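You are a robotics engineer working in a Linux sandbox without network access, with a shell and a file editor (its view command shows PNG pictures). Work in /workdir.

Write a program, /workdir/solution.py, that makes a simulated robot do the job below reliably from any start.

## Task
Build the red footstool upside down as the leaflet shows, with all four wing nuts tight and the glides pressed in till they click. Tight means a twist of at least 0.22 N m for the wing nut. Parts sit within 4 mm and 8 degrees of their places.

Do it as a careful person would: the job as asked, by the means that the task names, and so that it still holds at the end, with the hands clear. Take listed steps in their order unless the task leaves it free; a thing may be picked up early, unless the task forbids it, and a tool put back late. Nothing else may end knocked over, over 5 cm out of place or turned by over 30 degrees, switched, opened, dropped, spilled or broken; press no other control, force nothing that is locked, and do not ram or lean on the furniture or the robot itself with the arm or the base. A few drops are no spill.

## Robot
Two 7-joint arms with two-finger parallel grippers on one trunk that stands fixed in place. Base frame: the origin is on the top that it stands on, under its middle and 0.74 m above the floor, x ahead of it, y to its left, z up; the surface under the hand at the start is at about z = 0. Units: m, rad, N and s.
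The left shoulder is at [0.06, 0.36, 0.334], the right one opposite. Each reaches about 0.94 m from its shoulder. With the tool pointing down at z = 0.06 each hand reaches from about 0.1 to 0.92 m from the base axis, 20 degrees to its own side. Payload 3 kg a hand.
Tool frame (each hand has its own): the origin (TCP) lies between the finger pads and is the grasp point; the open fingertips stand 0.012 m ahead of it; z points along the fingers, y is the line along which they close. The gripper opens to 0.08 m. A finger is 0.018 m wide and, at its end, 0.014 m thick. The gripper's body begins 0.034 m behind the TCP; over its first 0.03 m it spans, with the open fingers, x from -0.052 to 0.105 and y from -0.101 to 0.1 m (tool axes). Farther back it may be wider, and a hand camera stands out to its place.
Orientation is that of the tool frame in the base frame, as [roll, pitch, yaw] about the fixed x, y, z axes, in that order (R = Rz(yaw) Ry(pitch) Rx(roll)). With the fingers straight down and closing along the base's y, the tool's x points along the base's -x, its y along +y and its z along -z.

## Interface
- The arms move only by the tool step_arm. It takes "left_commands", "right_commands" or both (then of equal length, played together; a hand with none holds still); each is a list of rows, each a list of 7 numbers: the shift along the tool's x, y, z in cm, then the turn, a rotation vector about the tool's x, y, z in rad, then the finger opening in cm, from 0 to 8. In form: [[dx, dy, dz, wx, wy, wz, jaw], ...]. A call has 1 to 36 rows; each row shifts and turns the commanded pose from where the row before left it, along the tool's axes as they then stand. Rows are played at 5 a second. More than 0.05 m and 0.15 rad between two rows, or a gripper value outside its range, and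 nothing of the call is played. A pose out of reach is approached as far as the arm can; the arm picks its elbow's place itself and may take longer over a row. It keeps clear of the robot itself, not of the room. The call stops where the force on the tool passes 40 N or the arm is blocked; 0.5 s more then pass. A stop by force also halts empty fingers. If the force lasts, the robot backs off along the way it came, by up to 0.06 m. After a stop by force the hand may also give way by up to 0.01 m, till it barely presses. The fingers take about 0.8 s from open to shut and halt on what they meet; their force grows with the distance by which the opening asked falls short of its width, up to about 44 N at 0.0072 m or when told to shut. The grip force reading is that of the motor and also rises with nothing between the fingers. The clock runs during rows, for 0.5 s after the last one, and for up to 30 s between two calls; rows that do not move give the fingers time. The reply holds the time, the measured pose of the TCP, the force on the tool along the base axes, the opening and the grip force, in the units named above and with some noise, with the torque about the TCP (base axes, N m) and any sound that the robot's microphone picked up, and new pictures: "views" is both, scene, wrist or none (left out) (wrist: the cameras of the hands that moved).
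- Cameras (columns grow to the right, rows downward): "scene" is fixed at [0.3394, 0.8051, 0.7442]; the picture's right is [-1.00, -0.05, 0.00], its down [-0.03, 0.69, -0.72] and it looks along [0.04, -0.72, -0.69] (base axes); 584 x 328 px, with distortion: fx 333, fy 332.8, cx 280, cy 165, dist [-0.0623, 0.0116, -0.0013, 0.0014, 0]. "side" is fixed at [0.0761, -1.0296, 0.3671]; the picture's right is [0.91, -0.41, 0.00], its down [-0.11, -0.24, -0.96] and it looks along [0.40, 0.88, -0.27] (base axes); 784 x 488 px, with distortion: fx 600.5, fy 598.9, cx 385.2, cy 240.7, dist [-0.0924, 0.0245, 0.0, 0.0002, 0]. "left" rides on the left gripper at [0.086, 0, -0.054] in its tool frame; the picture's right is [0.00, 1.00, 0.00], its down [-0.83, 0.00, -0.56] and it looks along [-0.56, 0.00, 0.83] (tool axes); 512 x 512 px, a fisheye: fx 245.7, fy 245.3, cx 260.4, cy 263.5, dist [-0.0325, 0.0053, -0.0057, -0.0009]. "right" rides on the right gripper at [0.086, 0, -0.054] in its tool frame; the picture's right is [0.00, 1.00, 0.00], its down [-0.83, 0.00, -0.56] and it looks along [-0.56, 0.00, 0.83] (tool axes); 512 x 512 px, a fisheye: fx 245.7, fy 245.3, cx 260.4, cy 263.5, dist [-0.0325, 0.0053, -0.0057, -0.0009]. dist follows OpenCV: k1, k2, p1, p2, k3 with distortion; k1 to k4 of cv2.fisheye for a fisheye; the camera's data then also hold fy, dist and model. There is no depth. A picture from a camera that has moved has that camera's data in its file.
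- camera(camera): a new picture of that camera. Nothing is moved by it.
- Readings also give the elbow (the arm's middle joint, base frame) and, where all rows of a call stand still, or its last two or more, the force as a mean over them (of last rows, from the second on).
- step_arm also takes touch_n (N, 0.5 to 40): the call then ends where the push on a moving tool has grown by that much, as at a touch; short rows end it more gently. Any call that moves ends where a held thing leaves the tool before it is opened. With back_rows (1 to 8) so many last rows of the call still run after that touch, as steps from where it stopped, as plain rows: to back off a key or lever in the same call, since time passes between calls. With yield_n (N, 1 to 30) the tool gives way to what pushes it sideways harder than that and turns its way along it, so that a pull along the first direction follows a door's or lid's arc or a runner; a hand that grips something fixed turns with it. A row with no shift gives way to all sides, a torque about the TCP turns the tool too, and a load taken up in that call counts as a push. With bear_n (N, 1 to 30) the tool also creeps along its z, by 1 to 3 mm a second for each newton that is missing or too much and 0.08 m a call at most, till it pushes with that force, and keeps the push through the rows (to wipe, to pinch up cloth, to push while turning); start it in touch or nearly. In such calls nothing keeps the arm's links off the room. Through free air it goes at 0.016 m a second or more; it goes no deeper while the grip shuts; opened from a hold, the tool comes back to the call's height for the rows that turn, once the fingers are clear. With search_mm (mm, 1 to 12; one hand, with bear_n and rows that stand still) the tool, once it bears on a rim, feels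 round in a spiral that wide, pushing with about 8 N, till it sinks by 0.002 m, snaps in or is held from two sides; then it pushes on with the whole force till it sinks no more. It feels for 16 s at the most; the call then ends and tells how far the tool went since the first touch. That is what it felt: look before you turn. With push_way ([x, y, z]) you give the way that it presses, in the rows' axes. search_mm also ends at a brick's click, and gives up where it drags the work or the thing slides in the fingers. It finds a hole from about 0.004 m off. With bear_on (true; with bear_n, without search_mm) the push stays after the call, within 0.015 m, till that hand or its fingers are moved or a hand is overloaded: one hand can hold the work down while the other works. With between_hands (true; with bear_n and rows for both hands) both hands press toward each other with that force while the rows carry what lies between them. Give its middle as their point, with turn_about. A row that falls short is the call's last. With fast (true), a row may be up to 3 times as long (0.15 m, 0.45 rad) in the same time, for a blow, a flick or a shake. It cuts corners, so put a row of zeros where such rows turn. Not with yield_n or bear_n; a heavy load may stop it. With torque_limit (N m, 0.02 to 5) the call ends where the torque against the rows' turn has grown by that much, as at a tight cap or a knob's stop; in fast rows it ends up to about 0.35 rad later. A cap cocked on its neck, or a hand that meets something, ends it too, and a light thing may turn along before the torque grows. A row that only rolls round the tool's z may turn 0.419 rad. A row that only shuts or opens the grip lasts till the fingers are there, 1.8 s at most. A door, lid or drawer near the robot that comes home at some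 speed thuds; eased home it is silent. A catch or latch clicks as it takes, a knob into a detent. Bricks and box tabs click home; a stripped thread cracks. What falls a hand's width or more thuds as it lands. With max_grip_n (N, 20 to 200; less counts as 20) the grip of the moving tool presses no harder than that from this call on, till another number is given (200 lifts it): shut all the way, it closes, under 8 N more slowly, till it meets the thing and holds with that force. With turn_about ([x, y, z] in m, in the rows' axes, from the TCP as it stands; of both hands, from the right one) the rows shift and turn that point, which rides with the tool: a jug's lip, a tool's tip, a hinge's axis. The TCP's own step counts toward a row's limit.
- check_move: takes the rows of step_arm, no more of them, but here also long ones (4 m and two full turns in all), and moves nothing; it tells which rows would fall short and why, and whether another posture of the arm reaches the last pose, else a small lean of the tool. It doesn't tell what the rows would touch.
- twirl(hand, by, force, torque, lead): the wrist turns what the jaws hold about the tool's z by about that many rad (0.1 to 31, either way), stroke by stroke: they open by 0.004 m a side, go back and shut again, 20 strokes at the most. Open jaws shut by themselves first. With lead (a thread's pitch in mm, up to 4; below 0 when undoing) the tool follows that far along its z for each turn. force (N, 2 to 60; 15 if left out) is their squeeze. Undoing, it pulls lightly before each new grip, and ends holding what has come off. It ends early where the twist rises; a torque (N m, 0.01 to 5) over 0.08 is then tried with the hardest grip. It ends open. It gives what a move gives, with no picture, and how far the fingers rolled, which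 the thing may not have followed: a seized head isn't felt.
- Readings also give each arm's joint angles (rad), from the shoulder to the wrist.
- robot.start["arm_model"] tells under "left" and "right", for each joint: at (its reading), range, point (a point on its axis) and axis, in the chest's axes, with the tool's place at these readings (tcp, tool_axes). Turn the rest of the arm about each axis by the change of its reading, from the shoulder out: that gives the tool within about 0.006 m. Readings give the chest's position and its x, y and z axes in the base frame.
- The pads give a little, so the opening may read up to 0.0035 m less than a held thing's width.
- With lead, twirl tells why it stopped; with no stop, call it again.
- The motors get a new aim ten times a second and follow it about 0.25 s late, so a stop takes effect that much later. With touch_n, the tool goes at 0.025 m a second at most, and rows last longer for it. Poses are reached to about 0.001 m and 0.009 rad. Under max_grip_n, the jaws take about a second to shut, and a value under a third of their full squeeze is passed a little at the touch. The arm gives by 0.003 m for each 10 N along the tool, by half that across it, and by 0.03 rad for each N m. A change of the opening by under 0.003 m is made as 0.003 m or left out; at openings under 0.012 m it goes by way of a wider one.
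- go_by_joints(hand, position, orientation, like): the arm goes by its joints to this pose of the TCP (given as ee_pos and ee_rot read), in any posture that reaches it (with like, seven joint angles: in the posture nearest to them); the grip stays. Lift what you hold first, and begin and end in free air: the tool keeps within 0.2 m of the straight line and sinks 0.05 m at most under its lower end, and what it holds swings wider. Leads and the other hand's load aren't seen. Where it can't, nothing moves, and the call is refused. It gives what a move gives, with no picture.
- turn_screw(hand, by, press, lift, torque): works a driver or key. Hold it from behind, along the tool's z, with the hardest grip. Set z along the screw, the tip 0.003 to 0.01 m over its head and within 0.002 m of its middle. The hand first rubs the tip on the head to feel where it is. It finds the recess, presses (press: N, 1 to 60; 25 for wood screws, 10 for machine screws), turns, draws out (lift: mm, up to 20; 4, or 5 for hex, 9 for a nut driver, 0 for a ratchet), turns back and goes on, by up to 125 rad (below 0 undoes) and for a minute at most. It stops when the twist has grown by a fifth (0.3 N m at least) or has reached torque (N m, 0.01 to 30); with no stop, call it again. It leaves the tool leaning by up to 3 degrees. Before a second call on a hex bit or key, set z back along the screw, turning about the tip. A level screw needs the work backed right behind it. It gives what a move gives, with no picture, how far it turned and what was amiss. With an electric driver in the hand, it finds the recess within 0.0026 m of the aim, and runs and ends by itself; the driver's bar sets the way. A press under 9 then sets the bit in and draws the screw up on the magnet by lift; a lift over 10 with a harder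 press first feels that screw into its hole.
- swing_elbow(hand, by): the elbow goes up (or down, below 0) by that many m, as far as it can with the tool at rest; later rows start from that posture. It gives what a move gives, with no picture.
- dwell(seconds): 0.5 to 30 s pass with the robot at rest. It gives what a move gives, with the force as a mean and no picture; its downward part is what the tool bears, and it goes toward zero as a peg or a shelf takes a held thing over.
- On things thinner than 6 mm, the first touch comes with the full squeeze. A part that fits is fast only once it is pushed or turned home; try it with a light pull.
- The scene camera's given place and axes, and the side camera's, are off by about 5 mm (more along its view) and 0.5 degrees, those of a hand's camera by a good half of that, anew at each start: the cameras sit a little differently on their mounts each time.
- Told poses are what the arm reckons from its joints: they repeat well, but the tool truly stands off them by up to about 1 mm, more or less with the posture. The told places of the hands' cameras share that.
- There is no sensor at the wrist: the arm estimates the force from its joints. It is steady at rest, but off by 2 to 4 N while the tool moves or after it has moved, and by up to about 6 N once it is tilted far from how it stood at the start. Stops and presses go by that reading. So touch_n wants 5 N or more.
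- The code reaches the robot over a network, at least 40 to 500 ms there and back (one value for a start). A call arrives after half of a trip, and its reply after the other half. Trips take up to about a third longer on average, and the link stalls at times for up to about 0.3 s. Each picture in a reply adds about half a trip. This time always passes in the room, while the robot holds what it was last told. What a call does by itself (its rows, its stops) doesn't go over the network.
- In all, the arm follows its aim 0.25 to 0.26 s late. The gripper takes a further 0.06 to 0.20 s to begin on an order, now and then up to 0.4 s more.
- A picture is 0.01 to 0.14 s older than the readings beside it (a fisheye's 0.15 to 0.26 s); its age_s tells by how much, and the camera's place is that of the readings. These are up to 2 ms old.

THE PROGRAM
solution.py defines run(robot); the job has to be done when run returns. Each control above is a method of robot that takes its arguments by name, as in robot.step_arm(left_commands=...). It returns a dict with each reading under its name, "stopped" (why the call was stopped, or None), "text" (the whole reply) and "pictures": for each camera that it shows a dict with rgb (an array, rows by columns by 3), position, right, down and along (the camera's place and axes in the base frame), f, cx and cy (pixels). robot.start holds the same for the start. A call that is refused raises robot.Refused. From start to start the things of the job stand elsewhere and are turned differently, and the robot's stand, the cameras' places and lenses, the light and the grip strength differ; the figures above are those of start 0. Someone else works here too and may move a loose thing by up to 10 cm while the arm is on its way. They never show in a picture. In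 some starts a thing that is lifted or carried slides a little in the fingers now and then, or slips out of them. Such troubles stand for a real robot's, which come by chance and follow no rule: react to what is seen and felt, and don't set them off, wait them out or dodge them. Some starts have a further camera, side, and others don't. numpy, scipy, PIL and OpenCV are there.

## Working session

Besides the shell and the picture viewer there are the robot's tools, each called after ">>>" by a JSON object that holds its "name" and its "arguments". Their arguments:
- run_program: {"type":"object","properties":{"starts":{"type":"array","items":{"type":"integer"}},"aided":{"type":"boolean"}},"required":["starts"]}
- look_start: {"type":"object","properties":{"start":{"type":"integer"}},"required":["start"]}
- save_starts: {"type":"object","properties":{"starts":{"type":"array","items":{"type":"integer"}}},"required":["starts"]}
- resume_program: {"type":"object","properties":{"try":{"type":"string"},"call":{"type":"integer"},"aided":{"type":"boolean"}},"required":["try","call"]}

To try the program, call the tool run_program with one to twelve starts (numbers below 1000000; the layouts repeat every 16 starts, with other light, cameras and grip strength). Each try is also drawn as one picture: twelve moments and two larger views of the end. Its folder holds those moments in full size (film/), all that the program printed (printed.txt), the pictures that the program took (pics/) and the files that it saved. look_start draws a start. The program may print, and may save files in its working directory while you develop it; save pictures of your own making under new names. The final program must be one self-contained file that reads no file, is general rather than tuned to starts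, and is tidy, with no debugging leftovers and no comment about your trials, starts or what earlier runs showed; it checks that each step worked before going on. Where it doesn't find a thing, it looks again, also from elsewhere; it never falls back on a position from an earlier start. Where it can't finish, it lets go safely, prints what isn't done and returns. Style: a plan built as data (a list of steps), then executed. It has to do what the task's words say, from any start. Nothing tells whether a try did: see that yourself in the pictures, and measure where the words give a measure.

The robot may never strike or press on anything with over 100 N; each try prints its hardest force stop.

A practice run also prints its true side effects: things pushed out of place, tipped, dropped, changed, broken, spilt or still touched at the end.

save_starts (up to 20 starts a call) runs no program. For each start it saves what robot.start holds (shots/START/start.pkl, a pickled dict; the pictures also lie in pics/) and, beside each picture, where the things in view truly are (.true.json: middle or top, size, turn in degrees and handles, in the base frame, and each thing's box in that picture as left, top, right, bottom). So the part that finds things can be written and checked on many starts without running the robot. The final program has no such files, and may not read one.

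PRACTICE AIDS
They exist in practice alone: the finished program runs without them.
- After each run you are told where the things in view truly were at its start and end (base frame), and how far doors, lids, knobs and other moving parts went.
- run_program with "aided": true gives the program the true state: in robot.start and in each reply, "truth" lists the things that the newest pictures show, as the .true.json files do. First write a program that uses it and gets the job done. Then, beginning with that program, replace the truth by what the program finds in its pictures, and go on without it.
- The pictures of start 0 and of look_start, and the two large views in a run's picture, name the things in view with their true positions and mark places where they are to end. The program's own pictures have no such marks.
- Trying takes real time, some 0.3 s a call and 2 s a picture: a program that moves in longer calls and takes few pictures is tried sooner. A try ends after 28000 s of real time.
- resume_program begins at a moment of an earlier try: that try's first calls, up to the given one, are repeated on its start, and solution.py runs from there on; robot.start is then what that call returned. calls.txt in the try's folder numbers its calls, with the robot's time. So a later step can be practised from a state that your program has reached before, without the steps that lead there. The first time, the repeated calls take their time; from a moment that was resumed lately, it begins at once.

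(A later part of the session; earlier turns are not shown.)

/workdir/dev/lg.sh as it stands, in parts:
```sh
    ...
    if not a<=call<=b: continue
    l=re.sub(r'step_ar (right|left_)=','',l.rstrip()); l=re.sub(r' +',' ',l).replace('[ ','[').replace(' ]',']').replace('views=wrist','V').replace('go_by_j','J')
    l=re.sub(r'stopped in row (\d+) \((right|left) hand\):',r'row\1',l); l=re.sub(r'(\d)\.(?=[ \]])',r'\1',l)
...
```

```bash
cd /workdir; c() { sed -n "$2,$3p" runs/036_start$1/log.txt | sed -E 's/ M \[[^]]*\]//; s/ +/ /g; s/step_ar (right|left_)=//' | cut -c1-170; }; c 56 877 901; cd dev; python3 vv.py 036_start56 0.7 1 544:256:300:200 546:256:330:160 550:256:330:160 2>&1 | tail -1; ls ../runs/036_start56/v5[45]*
```

```text
-- choose wing nut: r2.2 x0 z14 p10 w14 from [221. 229. -0.] to [299. 40. 134.] (2.7s)
#541 t1317.3 r 1 p [ 62. -357.1 1064.6] F [-0.1 -1.2 1.6] w29.6 g0.1 
#542 t1319.5 l go_by_j p [305.3 -27.6 769.4] F [ 2.4 -2.4 -0.5] w22.9 g0.1 
#543 t1322.4 l go_by_j p [ 61.8 356.4 1064.6] F [2.2 0.3 0.5] w22.9 g0.0 
#544 t1324.4 r go_by_j p [307.2 184.1 734.7] F [ 0.6 -0.1 -0.4] w29.6 g0.1 
#545 t1326.3 r go_by_j p [220.3 229.5 79.3] F [-0.3 -1.5 -1.2] w29.6 g0.0 
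#546 t1327.5 r 2 views=wrist p [220.4 229.6 79.7] F [-0.5 -1.7 -1.4] w29.6 g0.0 
 refit wing nut score 0.78 at [219.31 228.5 -0. ] yaw -36.4 tilt 0.0 moved [-0.63 -1.54 0. ] [0. 0. 1.19]
#547 t1329.9 r 8 touch=10 p [219.2 228.7 44.4] F [-2.9 1.1 0.2] w29.6 g0.2 
#548 t1330.9 r 2 views=wrist p [219.3 228.6 44.4] F [-3. 1.2 0.4] w29.6 g0.0 
 refit wing nut score 0.79 at [219.23 228.91 -0. ] yaw -36.3 tilt 0.0 moved [-0.31 0.28 0. ] [ 0. -0. 0.09]
#549 t1333.1 r 7 touch=10 p [219.1 228.9 13.9] F [ 0.1 -1.4 -0.4] w29.6 g0.0 
#550 t1334.3 r 1 p [219.1 228.9 14. ] F [ 0.1 -1.7 -0.7] w14.3 g26.1 
#551 t1336.0 r 5 p [219. 228.3 79.1] F [-1.8 0. -1.8] w14.3 g25.9 
#552 t1337.0 r 2 views=wrist p [219. 228.5 79.1] F [-1.8 0. -2. ] w14.3 g25.4 
 held wing nut score 0.62 at [218.6 228.25 65.1 ] yaw -37.0 tilt 0.2 moved [-0.26 0.37 -0.44] [0.01 0.19 0.79]
 SLID [ 1.45 0.22 -1.47] [-8.01 0.74 47.33] score 0.76
#553 t1339.5 r go_by_j p [227.6 224.8 174.8] F [-1.6 0.6 -0.9] w14.3 g25.6 
#554 t1340.4 r go_by_j p [230.7 223.1 183.1] F [-2.6 0.3 -1.2] w14.3 g26.6 
#555 t1342.3 r go_by_j p [226.6 233.3 299.7] F [-2.9 -0.5 -1.3] w14.3 g25.7 
#556 t1344.0 r go_by_j p [299.1 39.5 273.7] F [-1.7 1.2 -0.3] w14.3 g26.2 
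#557 t1345.1 r 2 views=wrist p [299.1 39.6 273.7] F [-1.6 1.2 -0.3] w14.3 g25.6 
 held wing nut score 0.71 at [297.98 38.22 260.84] yaw 171.4 tilt 0.8 moved [0.38 0.05 0.25] [-0.01 0.14 0.02]
 top True at [337.27 37.65 0.03] moved [-1.26 -0.17 0.05] -0.0
-- choose wing nut: None (2.4s)
IndexError: list index out of range
../runs/036_start56/v540.pkl
../runs/036_start56/v546.pkl
../runs/036_start56/v548.pkl
../runs/036_start56/v55.pkl
../runs/036_start56/v552.pkl
../runs/036_start56/v557.pkl
../runs/036_start56/v558.pkl
```

```bash
cd /workdir/dev; python3 vv.py 036_start56 0.7 1 548:256:300:160 552:256:360:160 557:256:360:160; cp ../pics/tmp.png ../pics/tmp2.png;  python3 vv.py 036_start56 0.7 0 548:256:300:160 552:256:360:160 557:256:360:160; python3 -c "
import cv2,numpy as np
cv2.imwrite('/workdir/pics/tmp.png',np.vstack([cv2.imread('/workdir/pics/tmp2.png'),cv2.imread('/workdir/pics/tmp.png')]))"; cat ../src/25_parts.py | sed -n 1,116p
```

```text
# ---------------------------------------------------------------- the parts (mm, z up from the foot, as they are built in)

FELT, FELT_X, FELT_Y, FELT_RIM = 67.2, 275.0, 205.0, 67.4
CORD, CORD_X, CORD_Y, CORD_Z = 8.0, 140.65, 105.7, 65.0
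SOCKET_X, SOCKET_Y, SOCKET = 110.0, 75.0, 21.7
STUD, STUD_X, STUD_Y, LOW_STUD, HIGH_STUD = 5.2, 58.0, 40.0, 126.0, 138.0
TENON, TENON_TOP, BLOCK, BLOCK_TOP, LEG_TOP = 20.0, 13.5, 44.0, 62.5, 178.0
SLOT, SLOT_FOOT, SLOT_DEPTH = 9.5, 21.0, 8.0
SHAFT_LOW, SHAFT_HIGH, BEAD, BORE = 28.5, 21.5, 24.3, 5.5
RAIL, RAIL_TOP, TONGUE, TONGUE_FOOT, TONGUE_LENGTH = 16.0, 47.6, 7.4, 10.0, 6.7
NOTCH, NOTCH_FOOT = 26.6, 35.3
CLEAT, CLEAT_TOP, CLEAT_HOLE = 24.0, 11.8, 7.4
HUB_LOW, HUB_HIGH, HUB_TOP, NUT_HOLE, WING, WINGS = 14.0, 12.0, 11.0, 6.0, 3.5, 35.0
STEM, STEM_TOP, CAP, CAP_TOP, SOLE, GLIDE_TOP = 4.0, 11.1, 23.6, 19.2, 17.6, 21.8
PLATE_SIDE, PLATE_TOP, PLATE_PITCH, PLATE_HOLE = 149.5, 20.5, 39.0, 22.8
BAR_LENGTH, BAR_WIDTH, BAR_TOP, BAR_PITCH = 200.0, 36.0, 18.0, 53.5
CORNERS = list(itertools.product((1, -1), repeat=2))
STUDS = [(STUD_X, 0, LOW_STUD), (-STUD_X, 0, LOW_STUD), (0, STUD_Y, HIGH_STUD), (0, -STUD_Y, HIGH_STUD)]


def make_top():
    edges = [e for e in marking(outline(rectangle(FELT_X, FELT_Y), FELT_RIM, step=8), 'red', -1)
             if abs(e.point[0]) < 0.125 or abs(e.point[1]) < 0.09]
    for i, j in CORNERS:
        edges += marking(outline(rectangle(SOCKET, SOCKET, i * SOCKET_X, j * SOCKET_Y), FELT, step=3), 'wood')
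    pieces, girths = [box(286, 216, (0, FELT))], []
    for x, y, z in STUDS:
        pieces.append(rod(STUD, (FELT, z), at(x, y)))
        girths += turning((FELT + 4, STUD), (z - 2, STUD), at(x, y), colour='any')
    for s in (-1, 1):
        for frame, end in ((at(s * CORD_X, 0, CORD_Z) @ turned(X, np.pi / 2), CORD_Y),
                           (at(0, s * CORD_Y, CORD_Z) @ turned(Y, np.pi / 2), CORD_X)):
            girths += turning((15 - end, CORD), (end - 15, CORD), frame, step=8)
    return Shape('top', 'red', pieces, edges, girths)


def make_leg():
    b, s, d = BLOCK / 2, SLOT / 2, BLOCK / 2 - SLOT_DEPTH
    slotted = [(b, b), (s, b), (s, d), (-s, d), (-s, b), (-b, b), (-b, -b), (b, -b), (b, -s), (d, -s), (d, s), (b, s)]
    edges = outline(rectangle(TENON, TENON), 0, -Z) + outline(slotted, BLOCK_TOP) + outline(rectangle(BLOCK, BLOCK), TENON_TOP, -Z)
    edges += uprights(rectangle(TENON, TENON), 0, TENON_TOP) + uprights(rectangle(BLOCK, BLOCK), TENON_TOP, BLOCK_TOP)
    for side, (face, across) in itertools.product((-1, 1), ((X, Y), (Y, X))):
        foot = face * b + across * side * s
        edges += marking(line(foot + Z * SLOT_FOOT, foot + Z * BLOCK_TOP, face, across * side), 'dark')
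    edges += circle(BEAD, LEG_TOP) + marking(circle(BORE, LEG_TOP, count=10), 'dark')
    tall = (TENON_TOP, BLOCK_TOP)
    pieces = [box(TENON, TENON, (0, TENON_TOP)), box((-b, d), (-b, d), tall), box(BLOCK, BLOCK, (TENON_TOP, SLOT_FOOT)),
              box((s, b), (s, b), tall), box((-b, -s), (d, b), tall), box((d, b), (-b, -s), tall),
              rod(SHAFT_LOW, (BLOCK_TOP, 100)), rod(SHAFT_LOW * 0.6 + SHAFT_HIGH * 0.4, (100, 135)), rod(BEAD, (135, LEG_TOP))]
    return Shape('leg', 'wood', pieces, edges, turning((85, SHAFT_LOW), (165, SHAFT_HIGH)))


def make_rail(name, length, notch):
    end, n = length / 2 - TONGUE_LENGTH, notch / 2
    edges = outline(rectangle(2 * end, RAIL), 0, -Z) + uprights(rectangle(2 * end, RAIL), 0, RAIL_TOP)
    pieces = [box(2 * end, RAIL, (0, NOTCH_FOOT))]
    for half in (np.eye(4), turned(Z, np.pi)):
        rim = [(n, -RAIL / 2), (end, -RAIL / 2), (end, -TONGUE / 2), (length / 2, -TONGUE / 2)]
        rim += [(x, -y) for x, y in rim[::-1]]
        part = [e for e in outline(rim, RAIL_TOP) if notch or e.point[0] > 1e-6] + uprights(rim, TONGUE_FOOT, RAIL_TOP, (3, 4))
        part += [e for e in outline(rectangle(length, TONGUE), TONGUE_FOOT, -Z) if e.point[0] > end * MM]
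        if notch:
            part += uprights(rim, NOTCH_FOOT, RAIL_TOP, (0, 7)) + line((-n, RAIL / 2, NOTCH_FOOT), (n, RAIL / 2, NOTCH_FOOT), Z, Y)
        edges += carried(part, half)
        pieces += [box((n, end), RAIL, (0, RAIL_TOP), half), box((end, length / 2), TONGUE, (TONGUE_FOOT, RAIL_TOP), half)]
    return Shape(name, 'wood', pieces, edges)


def make_board(name, length, width, height, holes):
    corners = rectangle(length, width)
    edges = outline(corners, height, step=6) + outline(corners, 0, -Z, step=6) + uprights(corners, 0, height)
    return Shape(name, 'wood', [box(length, width, (0, height))], edges + marking(holes, 'dark'))


def make_cleat(name, length, pitch):
    holes = [e for x in (-pitch, pitch) for z, face in ((CLEAT_TOP, Z), (0, -Z)) for e in circle(CLEAT_HOLE, z, face, x, count=12)]
    return make_board(name, length, CLEAT, CLEAT_TOP, holes)


def make_nut():
    upright = at(0, 0, 0) @ turned(X, np.pi / 2)
    edges = circle(HUB_LOW, 0, -Z, count=12) + circle(HUB_HIGH, HUB_TOP, count=12) + marking(circle(NUT_HOLE, HUB_TOP, count=10), 'dark')
    pieces = [rod((HUB_LOW + HUB_HIGH) / 2, (0, HUB_TOP))]
    wing = [(6.5, 3), (14, 8), (17.5, 14.5), (16.5, 19.5), (13, 21), (9.5, 19), (5.5, 11)]
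    for half in (np.eye(4), turned(Z, np.pi)):
        for s in (-1, 1):
            edges += carried(outline(wing, s * WING / 2, s * Z, step=3, least=1, closed=False), half @ upright)
        pieces += [box(16, WING, 9.5, half @ at(10.5, 0, 12.5) @ turned(Y, -55 * DEG))]
    return Shape('wing nut', 'brass', pieces, edges, turning((0, HUB_LOW), (HUB_TOP, HUB_HIGH), step=3), step=0.002)


def make_glide():
    edges = chamfered(CAP, STEM_TOP, (-90, 0), 'pale', 28) + chamfered(CAP, CAP_TOP, (0, 48), 'pale', 28) \
        + chamfered(SOLE, GLIDE_TOP, (48, 90), 'any', 20)
    pieces = [rod(STEM, (0, STEM_TOP)), rod(CAP, (STEM_TOP, CAP_TOP)), rod(SOLE, (STEM_TOP, GLIDE_TOP))]
    girths = turning((2, STEM), (STEM_TOP, STEM), step=2.5, colour='any') + turning((STEM_TOP, CAP), (CAP_TOP, CAP), step=2.5, colour='pale')
    return Shape('glide', 'white', pieces, edges, girths, step=0.002)


def make_leaflet():
    slope = turned(Y, -60 * DEG)
    pieces = [box((0, 305), 420, (-3, 0), slope), box((0, 268), 420, (0, 3), at(195) @ turned(Y, -99 * DEG))]
    return Shape('leaflet', 'white', pieces, carried(outline(rectangle(305, 420, 152.5), 0, step=12), slope), step=0.008)


LEAFLET = make_leaflet()
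TOP, LEG, NUT, GLIDE = make_top(), make_leg(), make_nut(), make_glide()
LONG_RAIL, NOTCHED_RAIL = make_rail('long rail', 187, 0), make_rail('notched rail', 117, NOTCH)
LONG_CLEAT, SHORT_CLEAT = make_cleat('long cleat', 236, STUD_X), make_cleat('short cleat', 166, STUD_Y)
LONG_PARTS = (LONG_RAIL, NOTCHED_RAIL, LONG_CLEAT, SHORT_CLEAT)
PLATE = make_board('holder plate', PLATE_SIDE, PLATE_SIDE, PLATE_TOP, [
    e for i, j in CORNERS for e in outline(rectangle(PLATE_HOLE, PLATE_HOLE, i * PLATE_PITCH, j * PLATE_PITCH), PLATE_TOP)])
BAR = make_board('holder bar', BAR_LENGTH, BAR_WIDTH, BAR_TOP, [
    e for k in range(4) for e in circle(8, BAR_TOP, Z, (k - 1.5) * BAR_PITCH, count=8)])
```

View /workdir/pics/tmp.png

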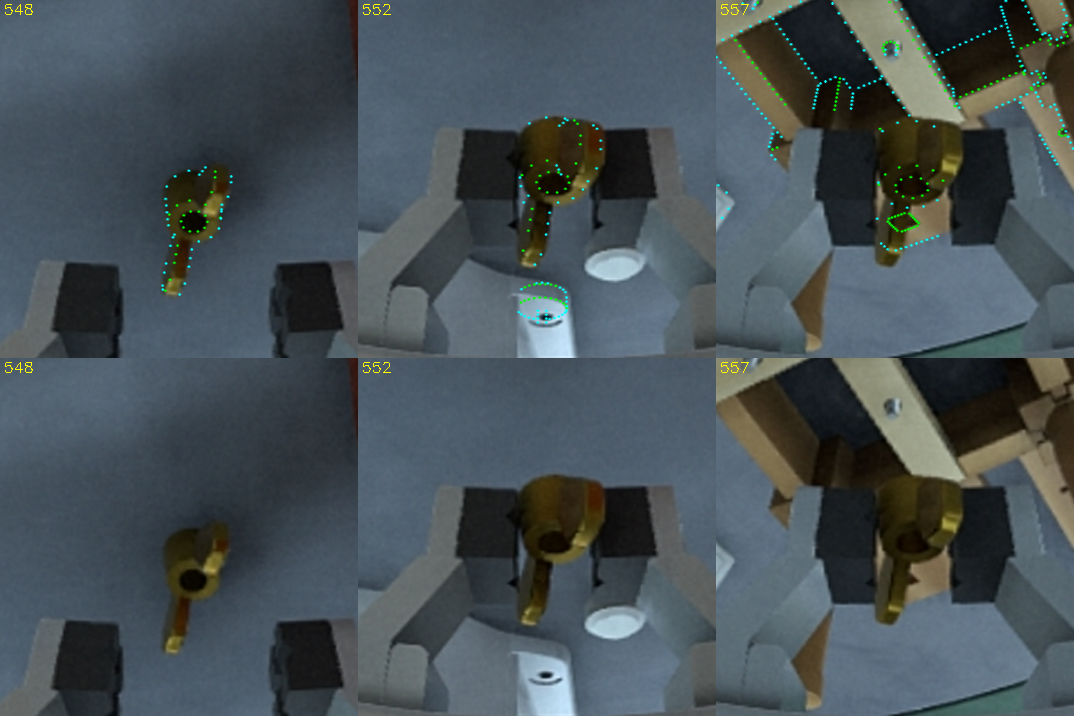

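```bash
cd /workdir; grep -nE -B7 "not where it was" runs/036_start79/log.txt | grep -E "refit|TROUBLE|rake|aside" | cut -c1-150 | head -24; echo; grep -nE -B7 "not where it was" runs/036_start51/log.txt | grep -E "refit|TROUBLE|rake|aside|choose" | cut -c1-150 | head; echo; grep -nE -B8 "not where it was" runs/036_start54/log.txt | grep -vE "^[0-9]+-#" | cut -c1-170
```

```text
118-  refit wing nut score 0.00 at [ 74.56 -57.96  -0.  ] yaw 90.5 tilt 0.0 moved [ 0.    0.04 -0.  ] [-0.  0.  0.]
119:!! TROUBLE the wing nut is not where it was < _loosen loosen put_aside take see
144-  refit long rail score 0.53 at [ 473.54 -388.91    0.03] yaw 94.1 tilt 0.0 moved [-0.89  1.19  0.01] [-0.    0.   -0.01]
147-  refit long rail score 0.37 at [ 473.94 -388.53    0.03] yaw 93.8 tilt 0.0 moved [ 0.35 -0.42 -0.  ] [-0.   -0.   -0.26]
148:!! TROUBLE the long rail is not where it was < _loosen loosen rake take see
172-  refit long rail score 0.77 at [ 474.4  -387.41    0.05] yaw -86.0 tilt 0.0 moved [-0.93  0.44 -0.  ] [-0.   -0.   -0.26]
175-  refit long rail score 0.44 at [ 474.88 -387.44    0.05] yaw -85.8 tilt 0.0 moved [ 0.07  0.47 -0.01] [ 0.   -0.    0.22]
176:!! TROUBLE the long rail is not where it was < _loosen loosen rake take see
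195--- rake long rail: r12.0 x-22 z41 p-40 w16 d4 from [ 475. -388.    0.] SPOT tilt90 to [ 127. -273.   94.] (8.6s) [-52.56  91.07   0.  ] result [  
198-  refit long rail score 0.53 at [ 473.53 -388.77    0.02] yaw 94.1 tilt 0.0 moved [-1.    1.21  0.01] [-0.    0.    0.06]
201-  refit long rail score 0.41 at [ 474.91 -388.73    0.03] yaw 93.2 tilt 0.0 moved [-0.06 -1.38  0.01] [-0.    0.   -0.89]
202:!! TROUBLE the long rail is not where it was < _loosen loosen rake take see
216--- aside wing nut: None (0.1s)
217-!! TROUBLE the wing nut cannot be set aside < make_room <lambda> _loosen loosen put_aside
218--- rake long rail: r12.0 x-22 z41 p-40 w16 d4 from [ 415. -425.    0.] SPOT tilt90 to [ 127. -273.   94.] (7.8s) [-52.56  91.07   0.  ] result [  
221-  refit long rail score 0.48 at [ 414.46 -425.37    0.17] yaw 93.0 tilt 0.0 moved [-0.39  0.62  0.  ] [-0.   -0.   -0.01]
222:!! TROUBLE the long rail is not where it was < _loosen loosen rake take see
244-  refit long rail score 0.79 at [ 415.7  -423.99    0.04] yaw -87.2 tilt 0.0 moved [-0.78  0.64 -0.01] [-0.    0.   -0.18]
247-  refit long rail score 0.46 at [ 416.56 -424.12    0.05] yaw -86.6 tilt 0.0 moved [0.18 0.86 0.  ] [-0.    0.    0.54]
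248:!! TROUBLE the long rail is not where it was < _loosen loosen rake take see
265--- rake long rail: l10.7 x-15 z41 p-40 w16 d4 from [ 415. -423.    0.] SPOT tilt90 to [ 127. -273.   94.] (7.7s) [-52.56  91.07   0.  ] result [  
268-  refit long rail score 0.81 at [ 415.77 -423.95    0.02] yaw -87.2 tilt 0.0 moved [0.71 0.58 0.01] [-0.    0.   -0.02]
271-  refit long rail score 0.44 at [ 416.31 -424.26    0.02] yaw -86.9 tilt 0.0 moved [0.34 0.53 0.  ] [-0.    0.    0.29]
272:!! TROUBLE the long rail is not where it was < _loosen loosen rake take see

116-  refit long rail score 0.78 at [ 490.1  -376.88    0.03] yaw -110.7 tilt 0.0 moved [-0.    0.45  0.01] [ 0.    0.   -0.11]
119-  refit long rail score 0.49 at [ 491.13 -377.52    0.03] yaw -109.8 tilt 0.0 moved [0.24 1.19 0.  ] [0.   0.   0.94]
120:!! TROUBLE the long rail is not where it was < _loosen loosen rake take see
136--- rake long rail: r11.9 x-15 z41 p-40 w16 d4 from [ 490. -376.   -0.] SPOT tilt90 to [462.  -9.  93.] (7.0s) [38.32 -0.06  0.  ] result [520.96 1
139-  refit long rail score 0.75 at [ 489.33 -375.35   -0.01] yaw 69.4 tilt 0.0 moved [ 0.86  0.56 -0.  ] [-0.   -0.    0.08]
142-  refit long rail score 0.48 at [ 489.26 -375.26   -0.02] yaw 69.6 tilt 0.0 moved [ 0.06  0.1  -0.01] [-0.01 -0.    0.13]
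143:!! TROUBLE the long rail is not where it was < _loosen loosen rake take see
164-  refit long rail score 0.83 at [ 489.87 -376.68   -0.01] yaw -110.7 tilt 0.0 moved [0.39 0.1  0.01] [ 0.01  0.   -0.08]
167-  refit long rail score 0.49 at [ 491.09 -377.46   -0.01] yaw -109.9 tilt 0.0 moved [0.3  1.42 0.  ] [0.   0.   0.88]
168:!! TROUBLE the long rail is not where it was < _loosen loosen rake take see

676-  held long cleat score 0.25 at [ 143.37 -196.38   65.68] yaw 74.5 tilt 1.1 moved [ 2.02 -0.01 -0.23] [0.01 1.26 1.69]
677-  SLID [1.63 0.05 6.04] [ 0.09 17.35 -1.23] score 0.41
682-  held long cleat score 0.06 at [379.33  48.93 237.54] yaw 22.8 tilt 21.5 moved [-0.5  -0.05  1.07] [-0.01  4.32 -0.88]
683-  top False at [376.24  47.52   0.  ] moved [-0.02 -0.02 -0.02] -0.0
684:!! TROUBLE the stool is not where it was < action set_in insert sight see_base
--
695-  top False at [376.24  47.52   0.  ] moved [0. 0. 0.] 0.0
696-  hints [('wing nut', [224.0, 421.0, 24.0], 0.36), ('wing nut', [344.0, 565.0, 226.0], 0.32), ('wing nut', [227.0, 426.0, 20.0], 0.23), ('wing nut', [138.0, -213.0, 2
697--- choose long cleat: l1.0 x21 z13 p-17 w24 held to [376.  48. 104.] (0.3s)
701-  held long cleat score 0.06 at [379.01  48.61 243.43] yaw 20.3 tilt 0.8 moved [ 2.83  0.01 -0.32] [0.01 0.57 0.11]
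702-  top False at [376.24  47.52   0.  ] moved [0. 0. 0.] 0.0
703:!! TROUBLE the stool is not where it was < action set_in insert sight see_base
--
777-  refit short cleat score 0.98 at [ 599.63 -437.92    0.03] yaw -150.1 tilt 0.0 moved [-0.83 -0.43  0.02] [ 0.    0.   -0.06]
780-  refit short cleat score 0.00 at [ 599.63 -437.92    0.03] yaw -150.1 tilt 0.0 moved [0. 0. 0.] [-0.  0.  0.]
781:!! TROUBLE the short cleat is not where it was < carry_out action set_in take see
```

```bash
cd /workdir; cat src/45_find.py
```

```text
# ---------------------------------------------------------------- finding things

class Hull:
    """For each cell of a region, how well it has a colour in all the views that show it."""

    def __init__(self, views, colour, known, region, pitch=0.003, strict=1.2):
        self.low, self.pitch = np.array(region[0]), pitch
        blocks = np.ceil((np.array(region[1]) - self.low) / pitch / 4).astype(int)
        masks, depths = [self.verdicts(v, colour, pitch) for v in views], [v.depths(known) for v in views]

        def poll(cells, judge, leave):
            votes = np.zeros((len(cells), 2))
            for view, mask, depth in zip(views, masks, depths):
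                alive = np.flatnonzero(votes[:, 1] < leave)
                points = self.low + cells[alive] * pitch
                pixels, far = view.project(points), norm(points - view.T[:3, 3])
                column, row = (pixels // 4).astype(int).clip(0, len(depth) - 1).T
                votes[alive] += (far < depth[row, column] + 0.008)[:, None] * judge(view, mask, pixels, far)
            return votes[:, 0] * (votes[:, 1] < leave), votes[:, 1]

        def nearby(view, mask, pixels, far):
            away = cv2.distanceTransform(np.uint8(mask[..., 1] > 0.5), cv2.DIST_L2, 3)
            near = view.read(pixels, away) * far < 3.2 * pitch * view.focus[0]
            return np.stack([near, ~near], 1)

        cells = np.indices(blocks).reshape(3, -1).T * 4
        cells = cells[poll(cells + 1.5, nearby, 1.5)[0] >= min(2, len(views))]
        cells = (cells[:, None] + np.indices((4, 4, 4)).reshape(3, -1).T).reshape(-1, 3)
        hits, misses = poll(cells, lambda view, mask, pixels, far: view.read(pixels, mask), 2.5 / strict)
        value = np.exp(-strict * misses) * ramp(hits, 0.6 if len(views) > 1 else 0, min(1.8, len(views)))
        self.grid = np.zeros(blocks * 4 + 2, np.uint8)
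        self.grid[tuple(cells.T + 1)] = value * 255
        self.points = self.low + cells[value > 0.3] * pitch
        for body in known:
            self.clear(body)

    @staticmethod
    def verdicts(view, colour, pitch):
        """How far each pixel speaks for the colour and how far against it; glare speaks for nothing."""
        like, light = likeness(colour, view.tones), view.tones[..., 0]
        if colour == 'white' and pitch < 0.005:
            like *= ramp(light * 100 / cv2.medianBlur(np.uint8((light * 100).clip(1, 255)), 61), 1.08, 1.2)
        glare = ramp(light, 1.25, 1.4) * (colour in ('wood', 'brass'))
        return np.float32(np.stack([like, (1 - like) * (1 - glare)], -1))

    def cells(self, points):
        cells = ((points - self.low) / self.pitch + 1.5).astype(np.int32)
        return tuple(cells[..., k].clip(0, self.grid.shape[k] - 1) for k in range(3))

    def clear(self, body, margin=0.003):
        near = np.flatnonzero(norm(self.points - body.middle) < body.shape.radius + margin)
        near = near[body.shape.solids.distance(apply(inv(body.T), self.points[near])) < margin]
        self.grid[self.cells(self.points[near])] = 0
        self.points = np.delete(self.points, near, 0)

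    def match(self, turns, places, points):
        return self.grid[self.cells(np.einsum('nij,mj->nmi', turns, points, optimize=True) + places[:, None])].mean(1) / 255

    def propose(self, shape, probes, rests, rng, count=40000):
        """Poses at which the shape fills the hull best, one for each place; rests None allows any turn and height."""
        inside, outside = (p - shape.middle for p in probes)
        if rests is None:
            points, turns = self.points, Rotation.random(count, rng).as_matrix()
        else:
            points, rest = self.points, np.array(rests)[rng.integers(len(rests), size=count)]
            turns = (spin(rng.uniform(0, 2 * np.pi, count)) @ rest)[:, :3, :3]
            heights = rest[:, 2, :3] @ shape.middle + rest[:, 2, 3]
            levels = np.unique((heights + turns[:, 2] @ inside[0]).round(3))
            points = points[np.abs(points[:, 2:] - levels).min(1) < 1.5 * self.pitch]
        if not len(points):
            return []
        places = points[rng.integers(len(points), size=count)] - turns @ inside[0]
        loose = np.ones(6) if rests is None else np.array([1, 1, 0, 0, 0, 1])
        if rests is not None:
            places[:, 2] = heights
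        keep = np.argsort(0.5 * self.match(turns, places, outside[:8]) - self.match(turns, places, inside[:12]))[:2500]
        turns, places = turns[keep], places[keep]
        for spread in (0.006, 0.004, 0.003, 0.002, 0.001, 0):
            worth = self.match(turns, places, inside) - 0.7 * self.match(turns, places, outside)
            order, best = np.argsort(-worth), []
            while len(order) and len(best) < 10:
                near = norm(places[order] - places[order[0]]) < 0.02
                best.append(order[near][:4 if spread else 1])
                order = order[~near]
            best = np.concatenate(best)
            steps = rng.normal(size=(len(best), 30, 6)) * loose * spread * (np.arange(30) > 0)[:, None]
            turns, places, worth = turns[best], places[best], worth[best]
            if spread:
                turns = Rotation.from_rotvec(steps[..., 3:].reshape(-1, 3) / shape.radius).as_matrix() @ np.repeat(turns, 30, 0)
                places = (places[:, None] + steps[..., :3]).reshape(-1, 3)
        return [pose(place, rotvec(turn)) @ pose(-shape.middle) for turn, place in zip(turns[worth > 0.25], places[worth > 0.25])]


def spread_out(points, count):
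    """So many of the points, the first near their middle and each next as far from the others as can be."""
    chosen, far = [], -norm(points - points.mean(0))
    for k in range(count):
        chosen.append(points[far.argmax()])
        far = np.minimum(far if k else np.inf, norm(points - chosen[-1]))
    return np.array(chosen)


def probes_of(shape):
    """Points that have the shape's colour, and points next to them that have not."""
    if shape is TOP:
        return [spread_out(np.array([e.point for e in outline(rectangle(x, y), FELT)]), 50) for x, y in ((283, 213), (255, 184))]
    if shape is LEAFLET:
        rims = [np.array([e.point for e in outline(rectangle(240 + d, 420 + d, 120), 0) if e.point[0] < 0.2]) for d in (-16, 30)]
        return [spread_out(apply(turned(Y, -60 * DEG), rim), 50) for rim in rims]
    if shape is GLIDE:
        return [np.concatenate([ring(count) * r + Z * z for count, r, z in rings]) * MM
                for rings in (((1, 0, 16), (6, 9, 19), (6, 9, 12), (5, 5, 20), (5, 6, 12)), ((12, 17, 16), (6, 9, 30), (6, 9, 2)))]
    inside, outside = shape.cloud - shape.normals * 0.0017, shape.cloud + shape.normals * 0.006
    return spread_out(inside[shape.solids.distance(inside) < -0.001], 50), spread_out(outside[shape.solids.distance(outside) > 0.005], 80)


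def resting(shape, axis, angle):
    T = turned(axis, angle * DEG)
    return raised(T, -apply(T, shape.cloud)[:, 2].min())


UPRIGHT, ROUND = np.eye(4), range(0, 360, 30)
RESTS = {shape: [UPRIGHT] + [resting(shape, X, angle) for angle in angles] for shape, angles in (
    (LONG_RAIL, (90, -90, 180)), (NOTCHED_RAIL, (90, -90, 180)), (LONG_CLEAT, (90, -90)), (SHORT_CLEAT, (90, -90)), (NUT, (85, -85)))}
RESTS[GLIDE] = [UPRIGHT] + [resting(GLIDE, Y, angle) for angle in (50, 90, 180)]
STOCK = {TOP: 1, LEAFLET: 1, PLATE: 1, LEG: 4, LONG_RAIL: 2, BAR: 1, LONG_CLEAT: 1, SHORT_CLEAT: 1, NOTCHED_RAIL: 2, NUT: 4, GLIDE: 4}
PROBES = {shape: probes_of(shape) for shape in STOCK}
ON_TABLE, ANYHOW = leeway((3, 3, 0.1), (0.05, 0.05, 3)), leeway(3, 4)


def laid(shape, rest, place, yaw):
    """The pose of a thing that rests so on the table, with its middle over a place."""
    return pose((*place[:2], 0), Z * yaw * DEG) @ pose(apply(rest, shape.middle) * (-1, -1, 0)) @ rest


def on_table(body):
    """Whether the body lies on the table in one of its usual resting poses."""
    level = twins(body)[0][2]
    return any(np.abs((level - rest[2]) * (1, 1, 1, 10)).max() < 0.012 for rest in RESTS.get(body.shape, [UPRIGHT]))


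def twins(body):
    """The poses that show the body just as it is."""
    if body.shape is GLIDE:
        level = body.T @ turned(Z, np.arctan2(-body.T[2, 1], -body.T[2, 0]))
        return [level @ turned(Z, a * DEG) for a in range(0, 360, 15)]
    if body.shape in (LONG_CLEAT, SHORT_CLEAT):
        return sorted([body.T, body.T @ at(z=CLEAT_TOP) @ turned(X, np.pi)], key=lambda T: -T[2, 2])
    return [body.T]


def overlap(a, b):
    """The share of one body's surface that lies well inside the other."""
    if norm(a.middle - b.middle) > a.shape.radius + b.shape.radius:
        return 0.0
    return max((q.shape.solids.distance(apply(inv(q.T) @ p.T, (p.shape.cloud - 0.002 * p.shape.normals)[::5])) < 0).mean()
               for p, q in ((a, b), (b, a)))


def slot_shades(leg, views, others):
    """For each side of a leg's block, how much darker its middle is than its flanks, and how well that is seen."""
    shades, weights = np.zeros((2, 4))
    points = np.array([(BLOCK / 2 + 0.7, y, z) for y in (0, -12, 12) for z in np.linspace(SLOT_FOOT + 8, BLOCK_TOP - 5, 8)]) * MM
    for k, view in itertools.product(range(4), views):
        T = leg.T @ turned(Z, k * np.pi / 2)
        spots = apply(T, points)
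        facing = unit(view.T[:3, 3] - spots[4]) @ T[:3, 0]
        if facing > 0.15:
            seen = view.shows(spots, [b for b in others if b is not leg] + [leg], -3e-4).reshape(3, -1).all(0)
            light = np.log(view.read(view.project(spots))[:, 0] + 0.05).reshape(3, -1)[:, seen]
            weight = facing * 0.3 / norm(view.T[:3, 3] - spots[4]) / 8
            shades[k] += weight * (light[1:].min(0) - light[0]).clip(-0.2, 0.5).sum()
            weights[k] += weight * seen.sum()
    return shades / np.maximum(weights, 1e-6), weights


def turn_to_slots(leg, views, others, bias=0.0):
    """Turns a leg's model so that its slots lie where the dark stripes are, with a bias to stay; tells how sure that is."""
    shades, weights = slot_shades(leg, views, others)
    evidence = (shades - 0.1).clip(-0.1, 0.1) / 0.1 * weights
    pairs = evidence + np.roll(evidence, -1) + (bias, 0, 0, 0)
    leg.T = leg.T @ turned(Z, pairs.argmax() * np.pi / 2)
    return np.diff(np.sort(pairs))[-1]


def tumbled(body, views, others):
    """The body; or, where a small part on the table matches clearly better in another resting pose, that one."""
    shape = body.shape
    if shape not in (NUT, GLIDE) or body.middle[2] > 0.03 or body.score > 0.6:
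        return body
    trials = [fit(Body(shape, laid(shape, rest, body.middle, yaw)), views, others, leeway((3, 3, 0.1), (0.05, 0.05, 10)))
              for rest in RESTS[shape] for yaw in ((0,) if shape is GLIDE and abs(rest[2, 2]) > 0.99 else ROUND)]
    return max([body] + trials, key=lambda b: b.score + 0.12 * (b is body))


def slid(body, views, others, free):
    """The body; or, where a long part matches poorly there and well farther along its length, that one."""
    if body.shape not in LONG_PARTS or body.score > 0.65:
        return body
    trials = [fit(Body(body.shape, body.T @ at(x)), views, others, free) for x in (-100, -75, -50, -25, 25, 50, 75, 100)]
    return max([body] + trials, key=lambda b: max(b.score + 0.15, 0.5) if b is body else b.score)


def settle(body, views, others, free):
    """Fits a newly found body, also turned over in the ways that leave its bulk the same."""
    fit(body, views, others, free)
    if body.shape is LEG:
        turn_to_slots(body, views, others)
        return fit(body, views, others, free, coarse=False)
    if body.shape in (LONG_RAIL, NOTCHED_RAIL) and free is ANYHOW:
        twin = Body(body.shape, body.T @ at(z=RAIL_TOP) @ turned(X, np.pi))
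        return max(body, fit(twin, views, others, free, coarse=False), key=lambda b: b.score)
    return body


def table_ends(views):
    """The y at which the grey table ends on the right and on the left."""
    ys = np.arange(-0.9, 0.9, 0.01)
    spots = np.stack(np.meshgrid(np.arange(0.05, 0.6, 0.02), ys, [0]), -1).reshape(-1, 3)
    grey, shown = np.zeros((2, len(ys)))
    for view in views:
        seen = view.shows(spots)
        grey += (seen * likeness('grey', view.read(view.project(spots)))).reshape(len(ys), -1).sum(1)
        shown += seen.reshape(len(ys), -1).sum(1)
    beyond = ndimage.median_filter(grey / (shown + 1), 5) < 0.25
    return max(ys[beyond & (ys < -0.4)], default=-0.9), min(ys[beyond & (ys > 0.4)], default=0.9)


def discover(shapes, views, bodies, fixed, region, rng, least):
    """Looks in the views for those things of these shapes that the bodies lack and adds them; gives the doubtful rest."""
    def lacking(shape):
        return STOCK[shape] - sum(b.shape is shape for b in bodies)

    def candidates(shape, rests):
        poses = hull.propose(shape, PROBES[shape], rests, rng)
        poses = [T for T in poses if all(np.greater(gap(T, R), (0.005, 0.15)).any() for R in tried)][:lacking(shape) + 1]
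        tried.extend(poses)
        return [settle(Body(shape, T), views, bodies + fixed, ANYHOW if rests is None else ON_TABLE) for T in poses]

    def admit(body, score):
        if lacking(body.shape) and all(overlap(body, b) < 0.15 for b in bodies):
            (bodies if body.score > score else doubtful).append(body)
        return body in bodies

    doubtful = []
    for colour in dict.fromkeys(shape.colour for shape in shapes):
        kinds = [shape for shape in shapes if shape.colour == colour and lacking(shape)]
        large = TOP in kinds or LEAFLET in kinds
        hull = kinds and Hull(views, colour, bodies + fixed, region, *((0.005, 0.4) if large else ()))
        for upright, shape in itertools.product((True,) if large else (True, False), kinds):
            tried = []
            for _ in range(STOCK[shape] + 1):
                modes = [[UPRIGHT]] if upright else [[rest] for rest in RESTS.get(shape, [UPRIGHT])] + [None]
                found = [body for rests in modes * (lacking(shape) > 0) for body in candidates(shape, rests)]
                for body in sorted(found, key=lambda b: -b.score - 0.06 * on_table(b)):
                    if admit(body, least + 0.15 * (upright and not large)):
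                        hull.clear(body)
    ranked, doubtful, chances = sorted(doubtful, key=lambda b: -b.score), [], []
    for body in ranked:
        rivals = [b for b in chances if b.shape is body.shape]
        if len(rivals) < 3 * lacking(body.shape) and all(overlap(body, b) < 0.15 for b in bodies + rivals):
            chances.append(body)
            admit(tumbled(body, views, bodies + fixed), least)
    return [b for b in doubtful if lacking(b.shape) and all(overlap(b, other) < 0.15 for other in bodies)]
```

```bash
cd /workdir; c() { sed -n "$2,$3p" runs/036_start$1/log.txt | sed -E 's/ M \[[^]]*\]//; s/ +/ /g; s/step_ar (right|left_)=//' | cut -c1-150; }; c 54 662 770 | grep -vE "go_by|hints" | head -90
```

```text
== saved s4_2 at call 396, cpu 218 t1045 mem 547
-- choose long cleat: l0.9 x20 z13 p-0 w24 from [ 139. -198. 0.] to [376. 48. 104.] (0.5s)
#397 t1047.3 l 1 p [256.8 49.1 295.7] F [2. 1.7 2.2] w40.5 g0.2 
#399 t1052.2 l 2 views=wrist p [ 144.1 -178.9 77.9] F [0.9 0.3 0.1] w40.5 g0.0 
 refit long cleat score 0.91 at [ 140.04 -197.68 0.03] yaw 75.5 tilt 0.0 moved [ 0.81 -0.57 0.01] [-0. -0. -0.14]
#400 t1054.9 l 8 touch=10 p [ 145.1 -178.9 42.7] F [ 0.8 -1.1 0.8] w40.5 g0.0 
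#401 t1056.2 l 2 views=wrist p [ 145.1 -178.7 42.7] F [ 0.8 -1.2 0.8] w40.5 g0.0 
 refit long cleat score 0.87 at [ 140.08 -198.03 0.06] yaw 75.5 tilt 0.0 moved [-0.32 -0.13 0.03] [ 0. 0. -0.02]
#402 t1058.6 l 6 touch=10 p [ 145.1 -178.6 13.1] F [ 2. -0.8 1. ] w40.5 g0.1 
#403 t1060.1 l 1 p [ 145.1 -178.6 13.2] F [ 2. -0.8 1.4] w23.1 g44.6 
#404 t1062.0 l 5 p [ 147.9 -178.5 77.4] F [ 7. -1.9 -1.8] w23.3 g44.9 
#405 t1063.1 l 1 p [ 147.7 -179. 78.5] F [11.1 0.9 -0.9] w23.5 g44.9 
#406 t1064.4 l 2 views=wrist p [ 147.6 -179. 78.4] F [ 9.8 0.5 -0.3] w23.5 g45.2 
 held long cleat score 0.25 at [ 143.37 -196.38 65.68] yaw 74.5 tilt 1.1 moved [ 2.02 -0.01 -0.23] [0.01 1.26 1.69]
 SLID [1.63 0.05 6.04] [ 0.09 17.35 -1.23] score 0.41
#410 t1072.7 l 2 views=wrist p [395. 54.8 257.2] F [ 1. 0.9 -0.6] w23.1 g45.1 
 held long cleat score 0.06 at [379.33 48.93 237.54] yaw 22.8 tilt 21.5 moved [-0.5 -0.05 1.07] [-0.01 4.32 -0.88]
 top False at [376.24 47.52 0. ] moved [-0.02 -0.02 -0.02] -0.0
!! TROUBLE the stool is not where it was < action set_in insert sight see_base
#411 t1074.7 l 2 views=wrist p [394.9 54.8 257.2] F [ 1. 0.9 -0.6] w23.1 g45.0 
 held long cleat score 0.05 at [379.03 48.76 237.32] yaw 22.2 tilt 20.9 moved [-0.69 0.02 1.27] [ 0.04 3.68 -0.34]
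-- review [395. 54.8 257.2]
#413 t1078.2 l 2 views=wrist p [421.9 70.8 240.2] F [ 0.4 0.3 -0.2] w23.1 g45.0 
#416 t1082.7 l 2 views=wrist p [464.1 175. 319.9] F [ 2.2 -0.9 0.2] w23.1 g44.8 
#418 t1087.1 l 2 views=wrist p [379.6 82.2 239.7] F [-0.6 -0.3 0.4] w23.1 g44.7 
 top False at [376.24 47.52 0. ] moved [0. 0. 0.] 0.0
-- choose long cleat: l1.0 x21 z13 p-17 w24 held to [376. 48. 104.] (0.3s)
#421 t1111.3 l 2 views=wrist p [396.5 54.8 257. ] F [1. 0.9 0.3] w23.1 g45.8 
 held long cleat score 0.06 at [379.01 48.61 243.43] yaw 20.3 tilt 0.8 moved [ 2.83 0.01 -0.32] [0.01 0.57 0.11]
 top False at [376.24 47.52 0. ] moved [0. 0. 0.] 0.0
!! TROUBLE the stool is not where it was < action set_in insert sight see_base
#422 t1113.5 l 2 views=wrist p [396.4 54.8 256.9] F [ 0.7 0.7 -0.3] w23.1 g45.1 
 held long cleat score 0.13 at [375.06 47.46 245.8 ] yaw 21.5 tilt 4.9 moved [-2.13 -0.09 -1.36] [-0.09 4.65 -1.15]
 SLID [5.21 0.03 4.17] [-0.06 13.46 0.74] score 0.30
-- review [396.5 54.8 257. ]
#424 t1117.5 l 2 views=wrist p [535. 54.7 319.8] F [-1. -0.6 0.7] w23.1 g45.4 
#426 t1120.9 l 2 views=wrist p [423.9 70.7 239.6] F [ 1.5 0.2 -0.1] w23.1 g44.7 
#428 t1124.2 l 2 views=wrist p [465.9 174.9 320.2] F [-0.1 0.2 1.8] w23.1 g44.7 
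 top False at [376.24 47.52 0. ] moved [0. 0. 0.] 0.0
-- choose long cleat: l4.7 x20 z14 p-31 w24 d3 held SPOT tilt0 to [ 160. -160. 0.] (1.1s)
#432 t1152.3 l 2 views=wrist p [ 160.7 -139.8 78.8] F [ 0.6 -0.7 -1.3] w23.1 g45.2 
 held long cleat score 0.10 at [ 160.62 -159.44 63.53] yaw 89.9 tilt 2.1 moved [1.29 0.01 0.7 ] [ 0.02 -2.08 0.03]
#433 t1155.8 l 11 touch=10 p [ 159.9 -140. 25.1] F [ 0.3 -1.2 -0.3] w23.1 g45.1 
#434 t1158.1 l 7 touch=6 p [ 159.7 -139.8 17.7] F [0.4 0.2 3.1] w23.1 g45.0 
#435 t1159.4 l 1 p [ 159.7 -139.7 17.5] F [0.1 0.4 0.4] w31.9 g0.1 
#436 t1161.1 l 4 p [ 160.2 -140.1 79.3] F [ 1. 0.3 -1.5] w31.9 g0.0 
#437 t1162.4 l 2 views=wrist p [ 160.2 -140.3 79.2] F [ 0.8 0.4 -1.4] w31.9 g0.0 
 refit long cleat score 0.91 at [ 160.61 -163.19 0.02] yaw 89.8 tilt 0.0 moved [-3.19 -0.61 0.02] [ 0. -0.01 -0.24]
-- choose long cleat: l0.9 x20 z13 p-0 w24 from [ 161. -163. 0.] to [376. 48. 104.] (0.5s)
#438 t1164.5 l 1 p [ 160.2 -140.3 79.2] F [ 0.9 0.3 -1.4] w40.0 g0.1 
#441 t1171.8 l 2 views=wrist p [ 160.8 -143.5 77.8] F [ 3. -1.1 1. ] w40.0 g0.1 
 refit long cleat score 0.98 at [ 160.24 -163.7 0.03] yaw 89.9 tilt 0.0 moved [-0.51 0.37 0.01] [ 0. -0. 0.11]
#442 t1174.3 l 7 touch=10 p [ 160. -143.5 43. ] F [1.8 0.7 1. ] w40.0 g0.1 
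#443 t1175.6 l 2 views=wrist p [ 160. -143.5 43.1] F [1.8 0.7 0.9] w40.0 g0.0 
 refit long cleat score 0.91 at [ 160.2 -163.66 0.05] yaw 89.8 tilt 0.0 moved [0.04 0.04 0.02] [ 0. -0. -0.03]
#444 t1178.0 l 6 touch=10 p [ 160. -143.9 12.8] F [0.5 0.6 0. ] w40.0 g0.0 
#445 t1179.4 l 1 p [ 160. -143.9 12.9] F [0.5 0.4 0.1] w23.1 g45.0 
#446 t1181.3 l 5 p [ 159.8 -144.1 77.8] F [1.7 0.4 0.2] w23.1 g45.3 
#447 t1182.6 l 2 views=wrist p [ 159.7 -143.9 77.5] F [1.4 0.3 0.1] w23.1 g44.5 
 held long cleat score 0.79 at [ 160.42 -163.79 64.68] yaw 89.6 tilt 0.4 moved [ 0.07 0.8 -0.22] [0.14 0.23 0.16]
#451 t1191.3 l 2 views=wrist p [394.5 54.5 256.7] F [0. 1.9 0.1] w23.1 g45.0 
 held long cleat score 0.79 at [375.63 46.99 244.55] yaw 20.8 tilt 0.2 moved [-0.39 -0.42 -0.62] [-0.06 -0.12 -0.25]
 top True at [376.84 47.65 0.22] moved [0.63 0.11 0.22] -0.1
#452 t1192.9 l 1 p [395.5 55.3 256.4] F [-0.6 1.9 -0.6] w23.1 g45.0 
#453 t1198.4 l 23 touch=10 p [395.4 54.6 146. ] F [0.3 0.1 1.5] w23.1 g45.2 
#454 t1199.7 l 2 views=wrist p [395.4 54.6 146.2] F [0.3 0.1 1.6] w23.1 g45.2 
 held long cleat score 0.77 at [376.39 47.49 134.14] yaw 20.2 tilt 0.2 moved [ 0.03 -0.25 -0.1 ] [-0.02 -0.14 0.08]
 top True at [377.03 47.14 -0.01] moved [ 0.18 -0.52 -0.22] -0.0
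#455 t1201.3 l 1 touch=10 p [395.6 54.6 141.7] F [-0.5 -0.9 0.6] w23.1 g45.7 
#456 t1208.8 l 33 touch=14 p [395.9 54.9 131.8] F [ 1. 0.7 -0.1] w23.1 g44.5 
#457 t1210.1 l 2 views=wrist p [396. 54.8 131.9] F [ 1. 0.7 -0.1] w23.1 g45.2 
 held long cleat score 0.83 at [376.9 47.45 119.92] yaw 20.4 tilt 0.1 moved [-0.16 0.09 -0.08] [ 0.04 -0.03 0.03]
 wiggle 22.0 True ends [ 118.02 -0.45 16.05 -117.98 -0.33 15.81]
#458 t1211.4 l 1 touch=10 p [396. 54.5 131. ] F [0.8 1. 0.3] w23.1 g44.5 
#459 t1218.9 l 33 touch=14 p [396.6 54.5 120.7] F [ 1.3 -1.8 1.5] w23.1 g45.8 
#460 t1220.2 l 2 views=wrist p [396.6 54.5 120.9] F [ 1.3 -1.7 1.5] w23.1 g44.7 
 held long cleat score 0.76 at [377.6 47.31 108.98] yaw 20.4 tilt 0.1 moved [ 0.16 -0.11 -0.05] [-0.02 -0.04 -0.04]
 wiggle 11.6 True ends [ 117.4 0.01 5.18 -118.6 -0.03 4.78]
#461 t1222.5 l 7 touch=8 p [396.9 54.5 117.1] F [1.4 0. 3.4] w23.1 g45.3 stopped in row 6 (left hand): TOUCH 
#462 t1224.4 l 1 p [396.4 54.6 117.1] F [ 1. -0.9 1.7] w31.9 g0.0 
#463 t1227.1 l 9 p [395.3 54.5 256.6] F [-0.1 -0.6 -0.5] w31.9 g0.1 
#464 t1228.4 l 2 views=wrist p [395.5 54.4 256.5] F [-0.1 -0.7 -0.4] w31.9 g0.1 
 top True at [376.83 47.86 0.25] moved [-0.14 0.66 0.25] 0.0
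 refit long cleat score 0.91 at [376.96 48.31 104.29] yaw 20.4 tilt 0.1 moved [0.23 0.54 0.04] [-0. 0.05 -0.03]
== saved s5_1 at call 464, cpu 266 t1228 mem 633
-- choose short cleat: r0.8 x0 z13 p-0 w24 from [ 599. -439. 0.] to [377. 48. 116.] (0.2s)
```

```bash
cd /workdir/dev; python3 vv.py 036_start54 0.7 1 399 406 410 421 432 437
```

```text
(no output)
```

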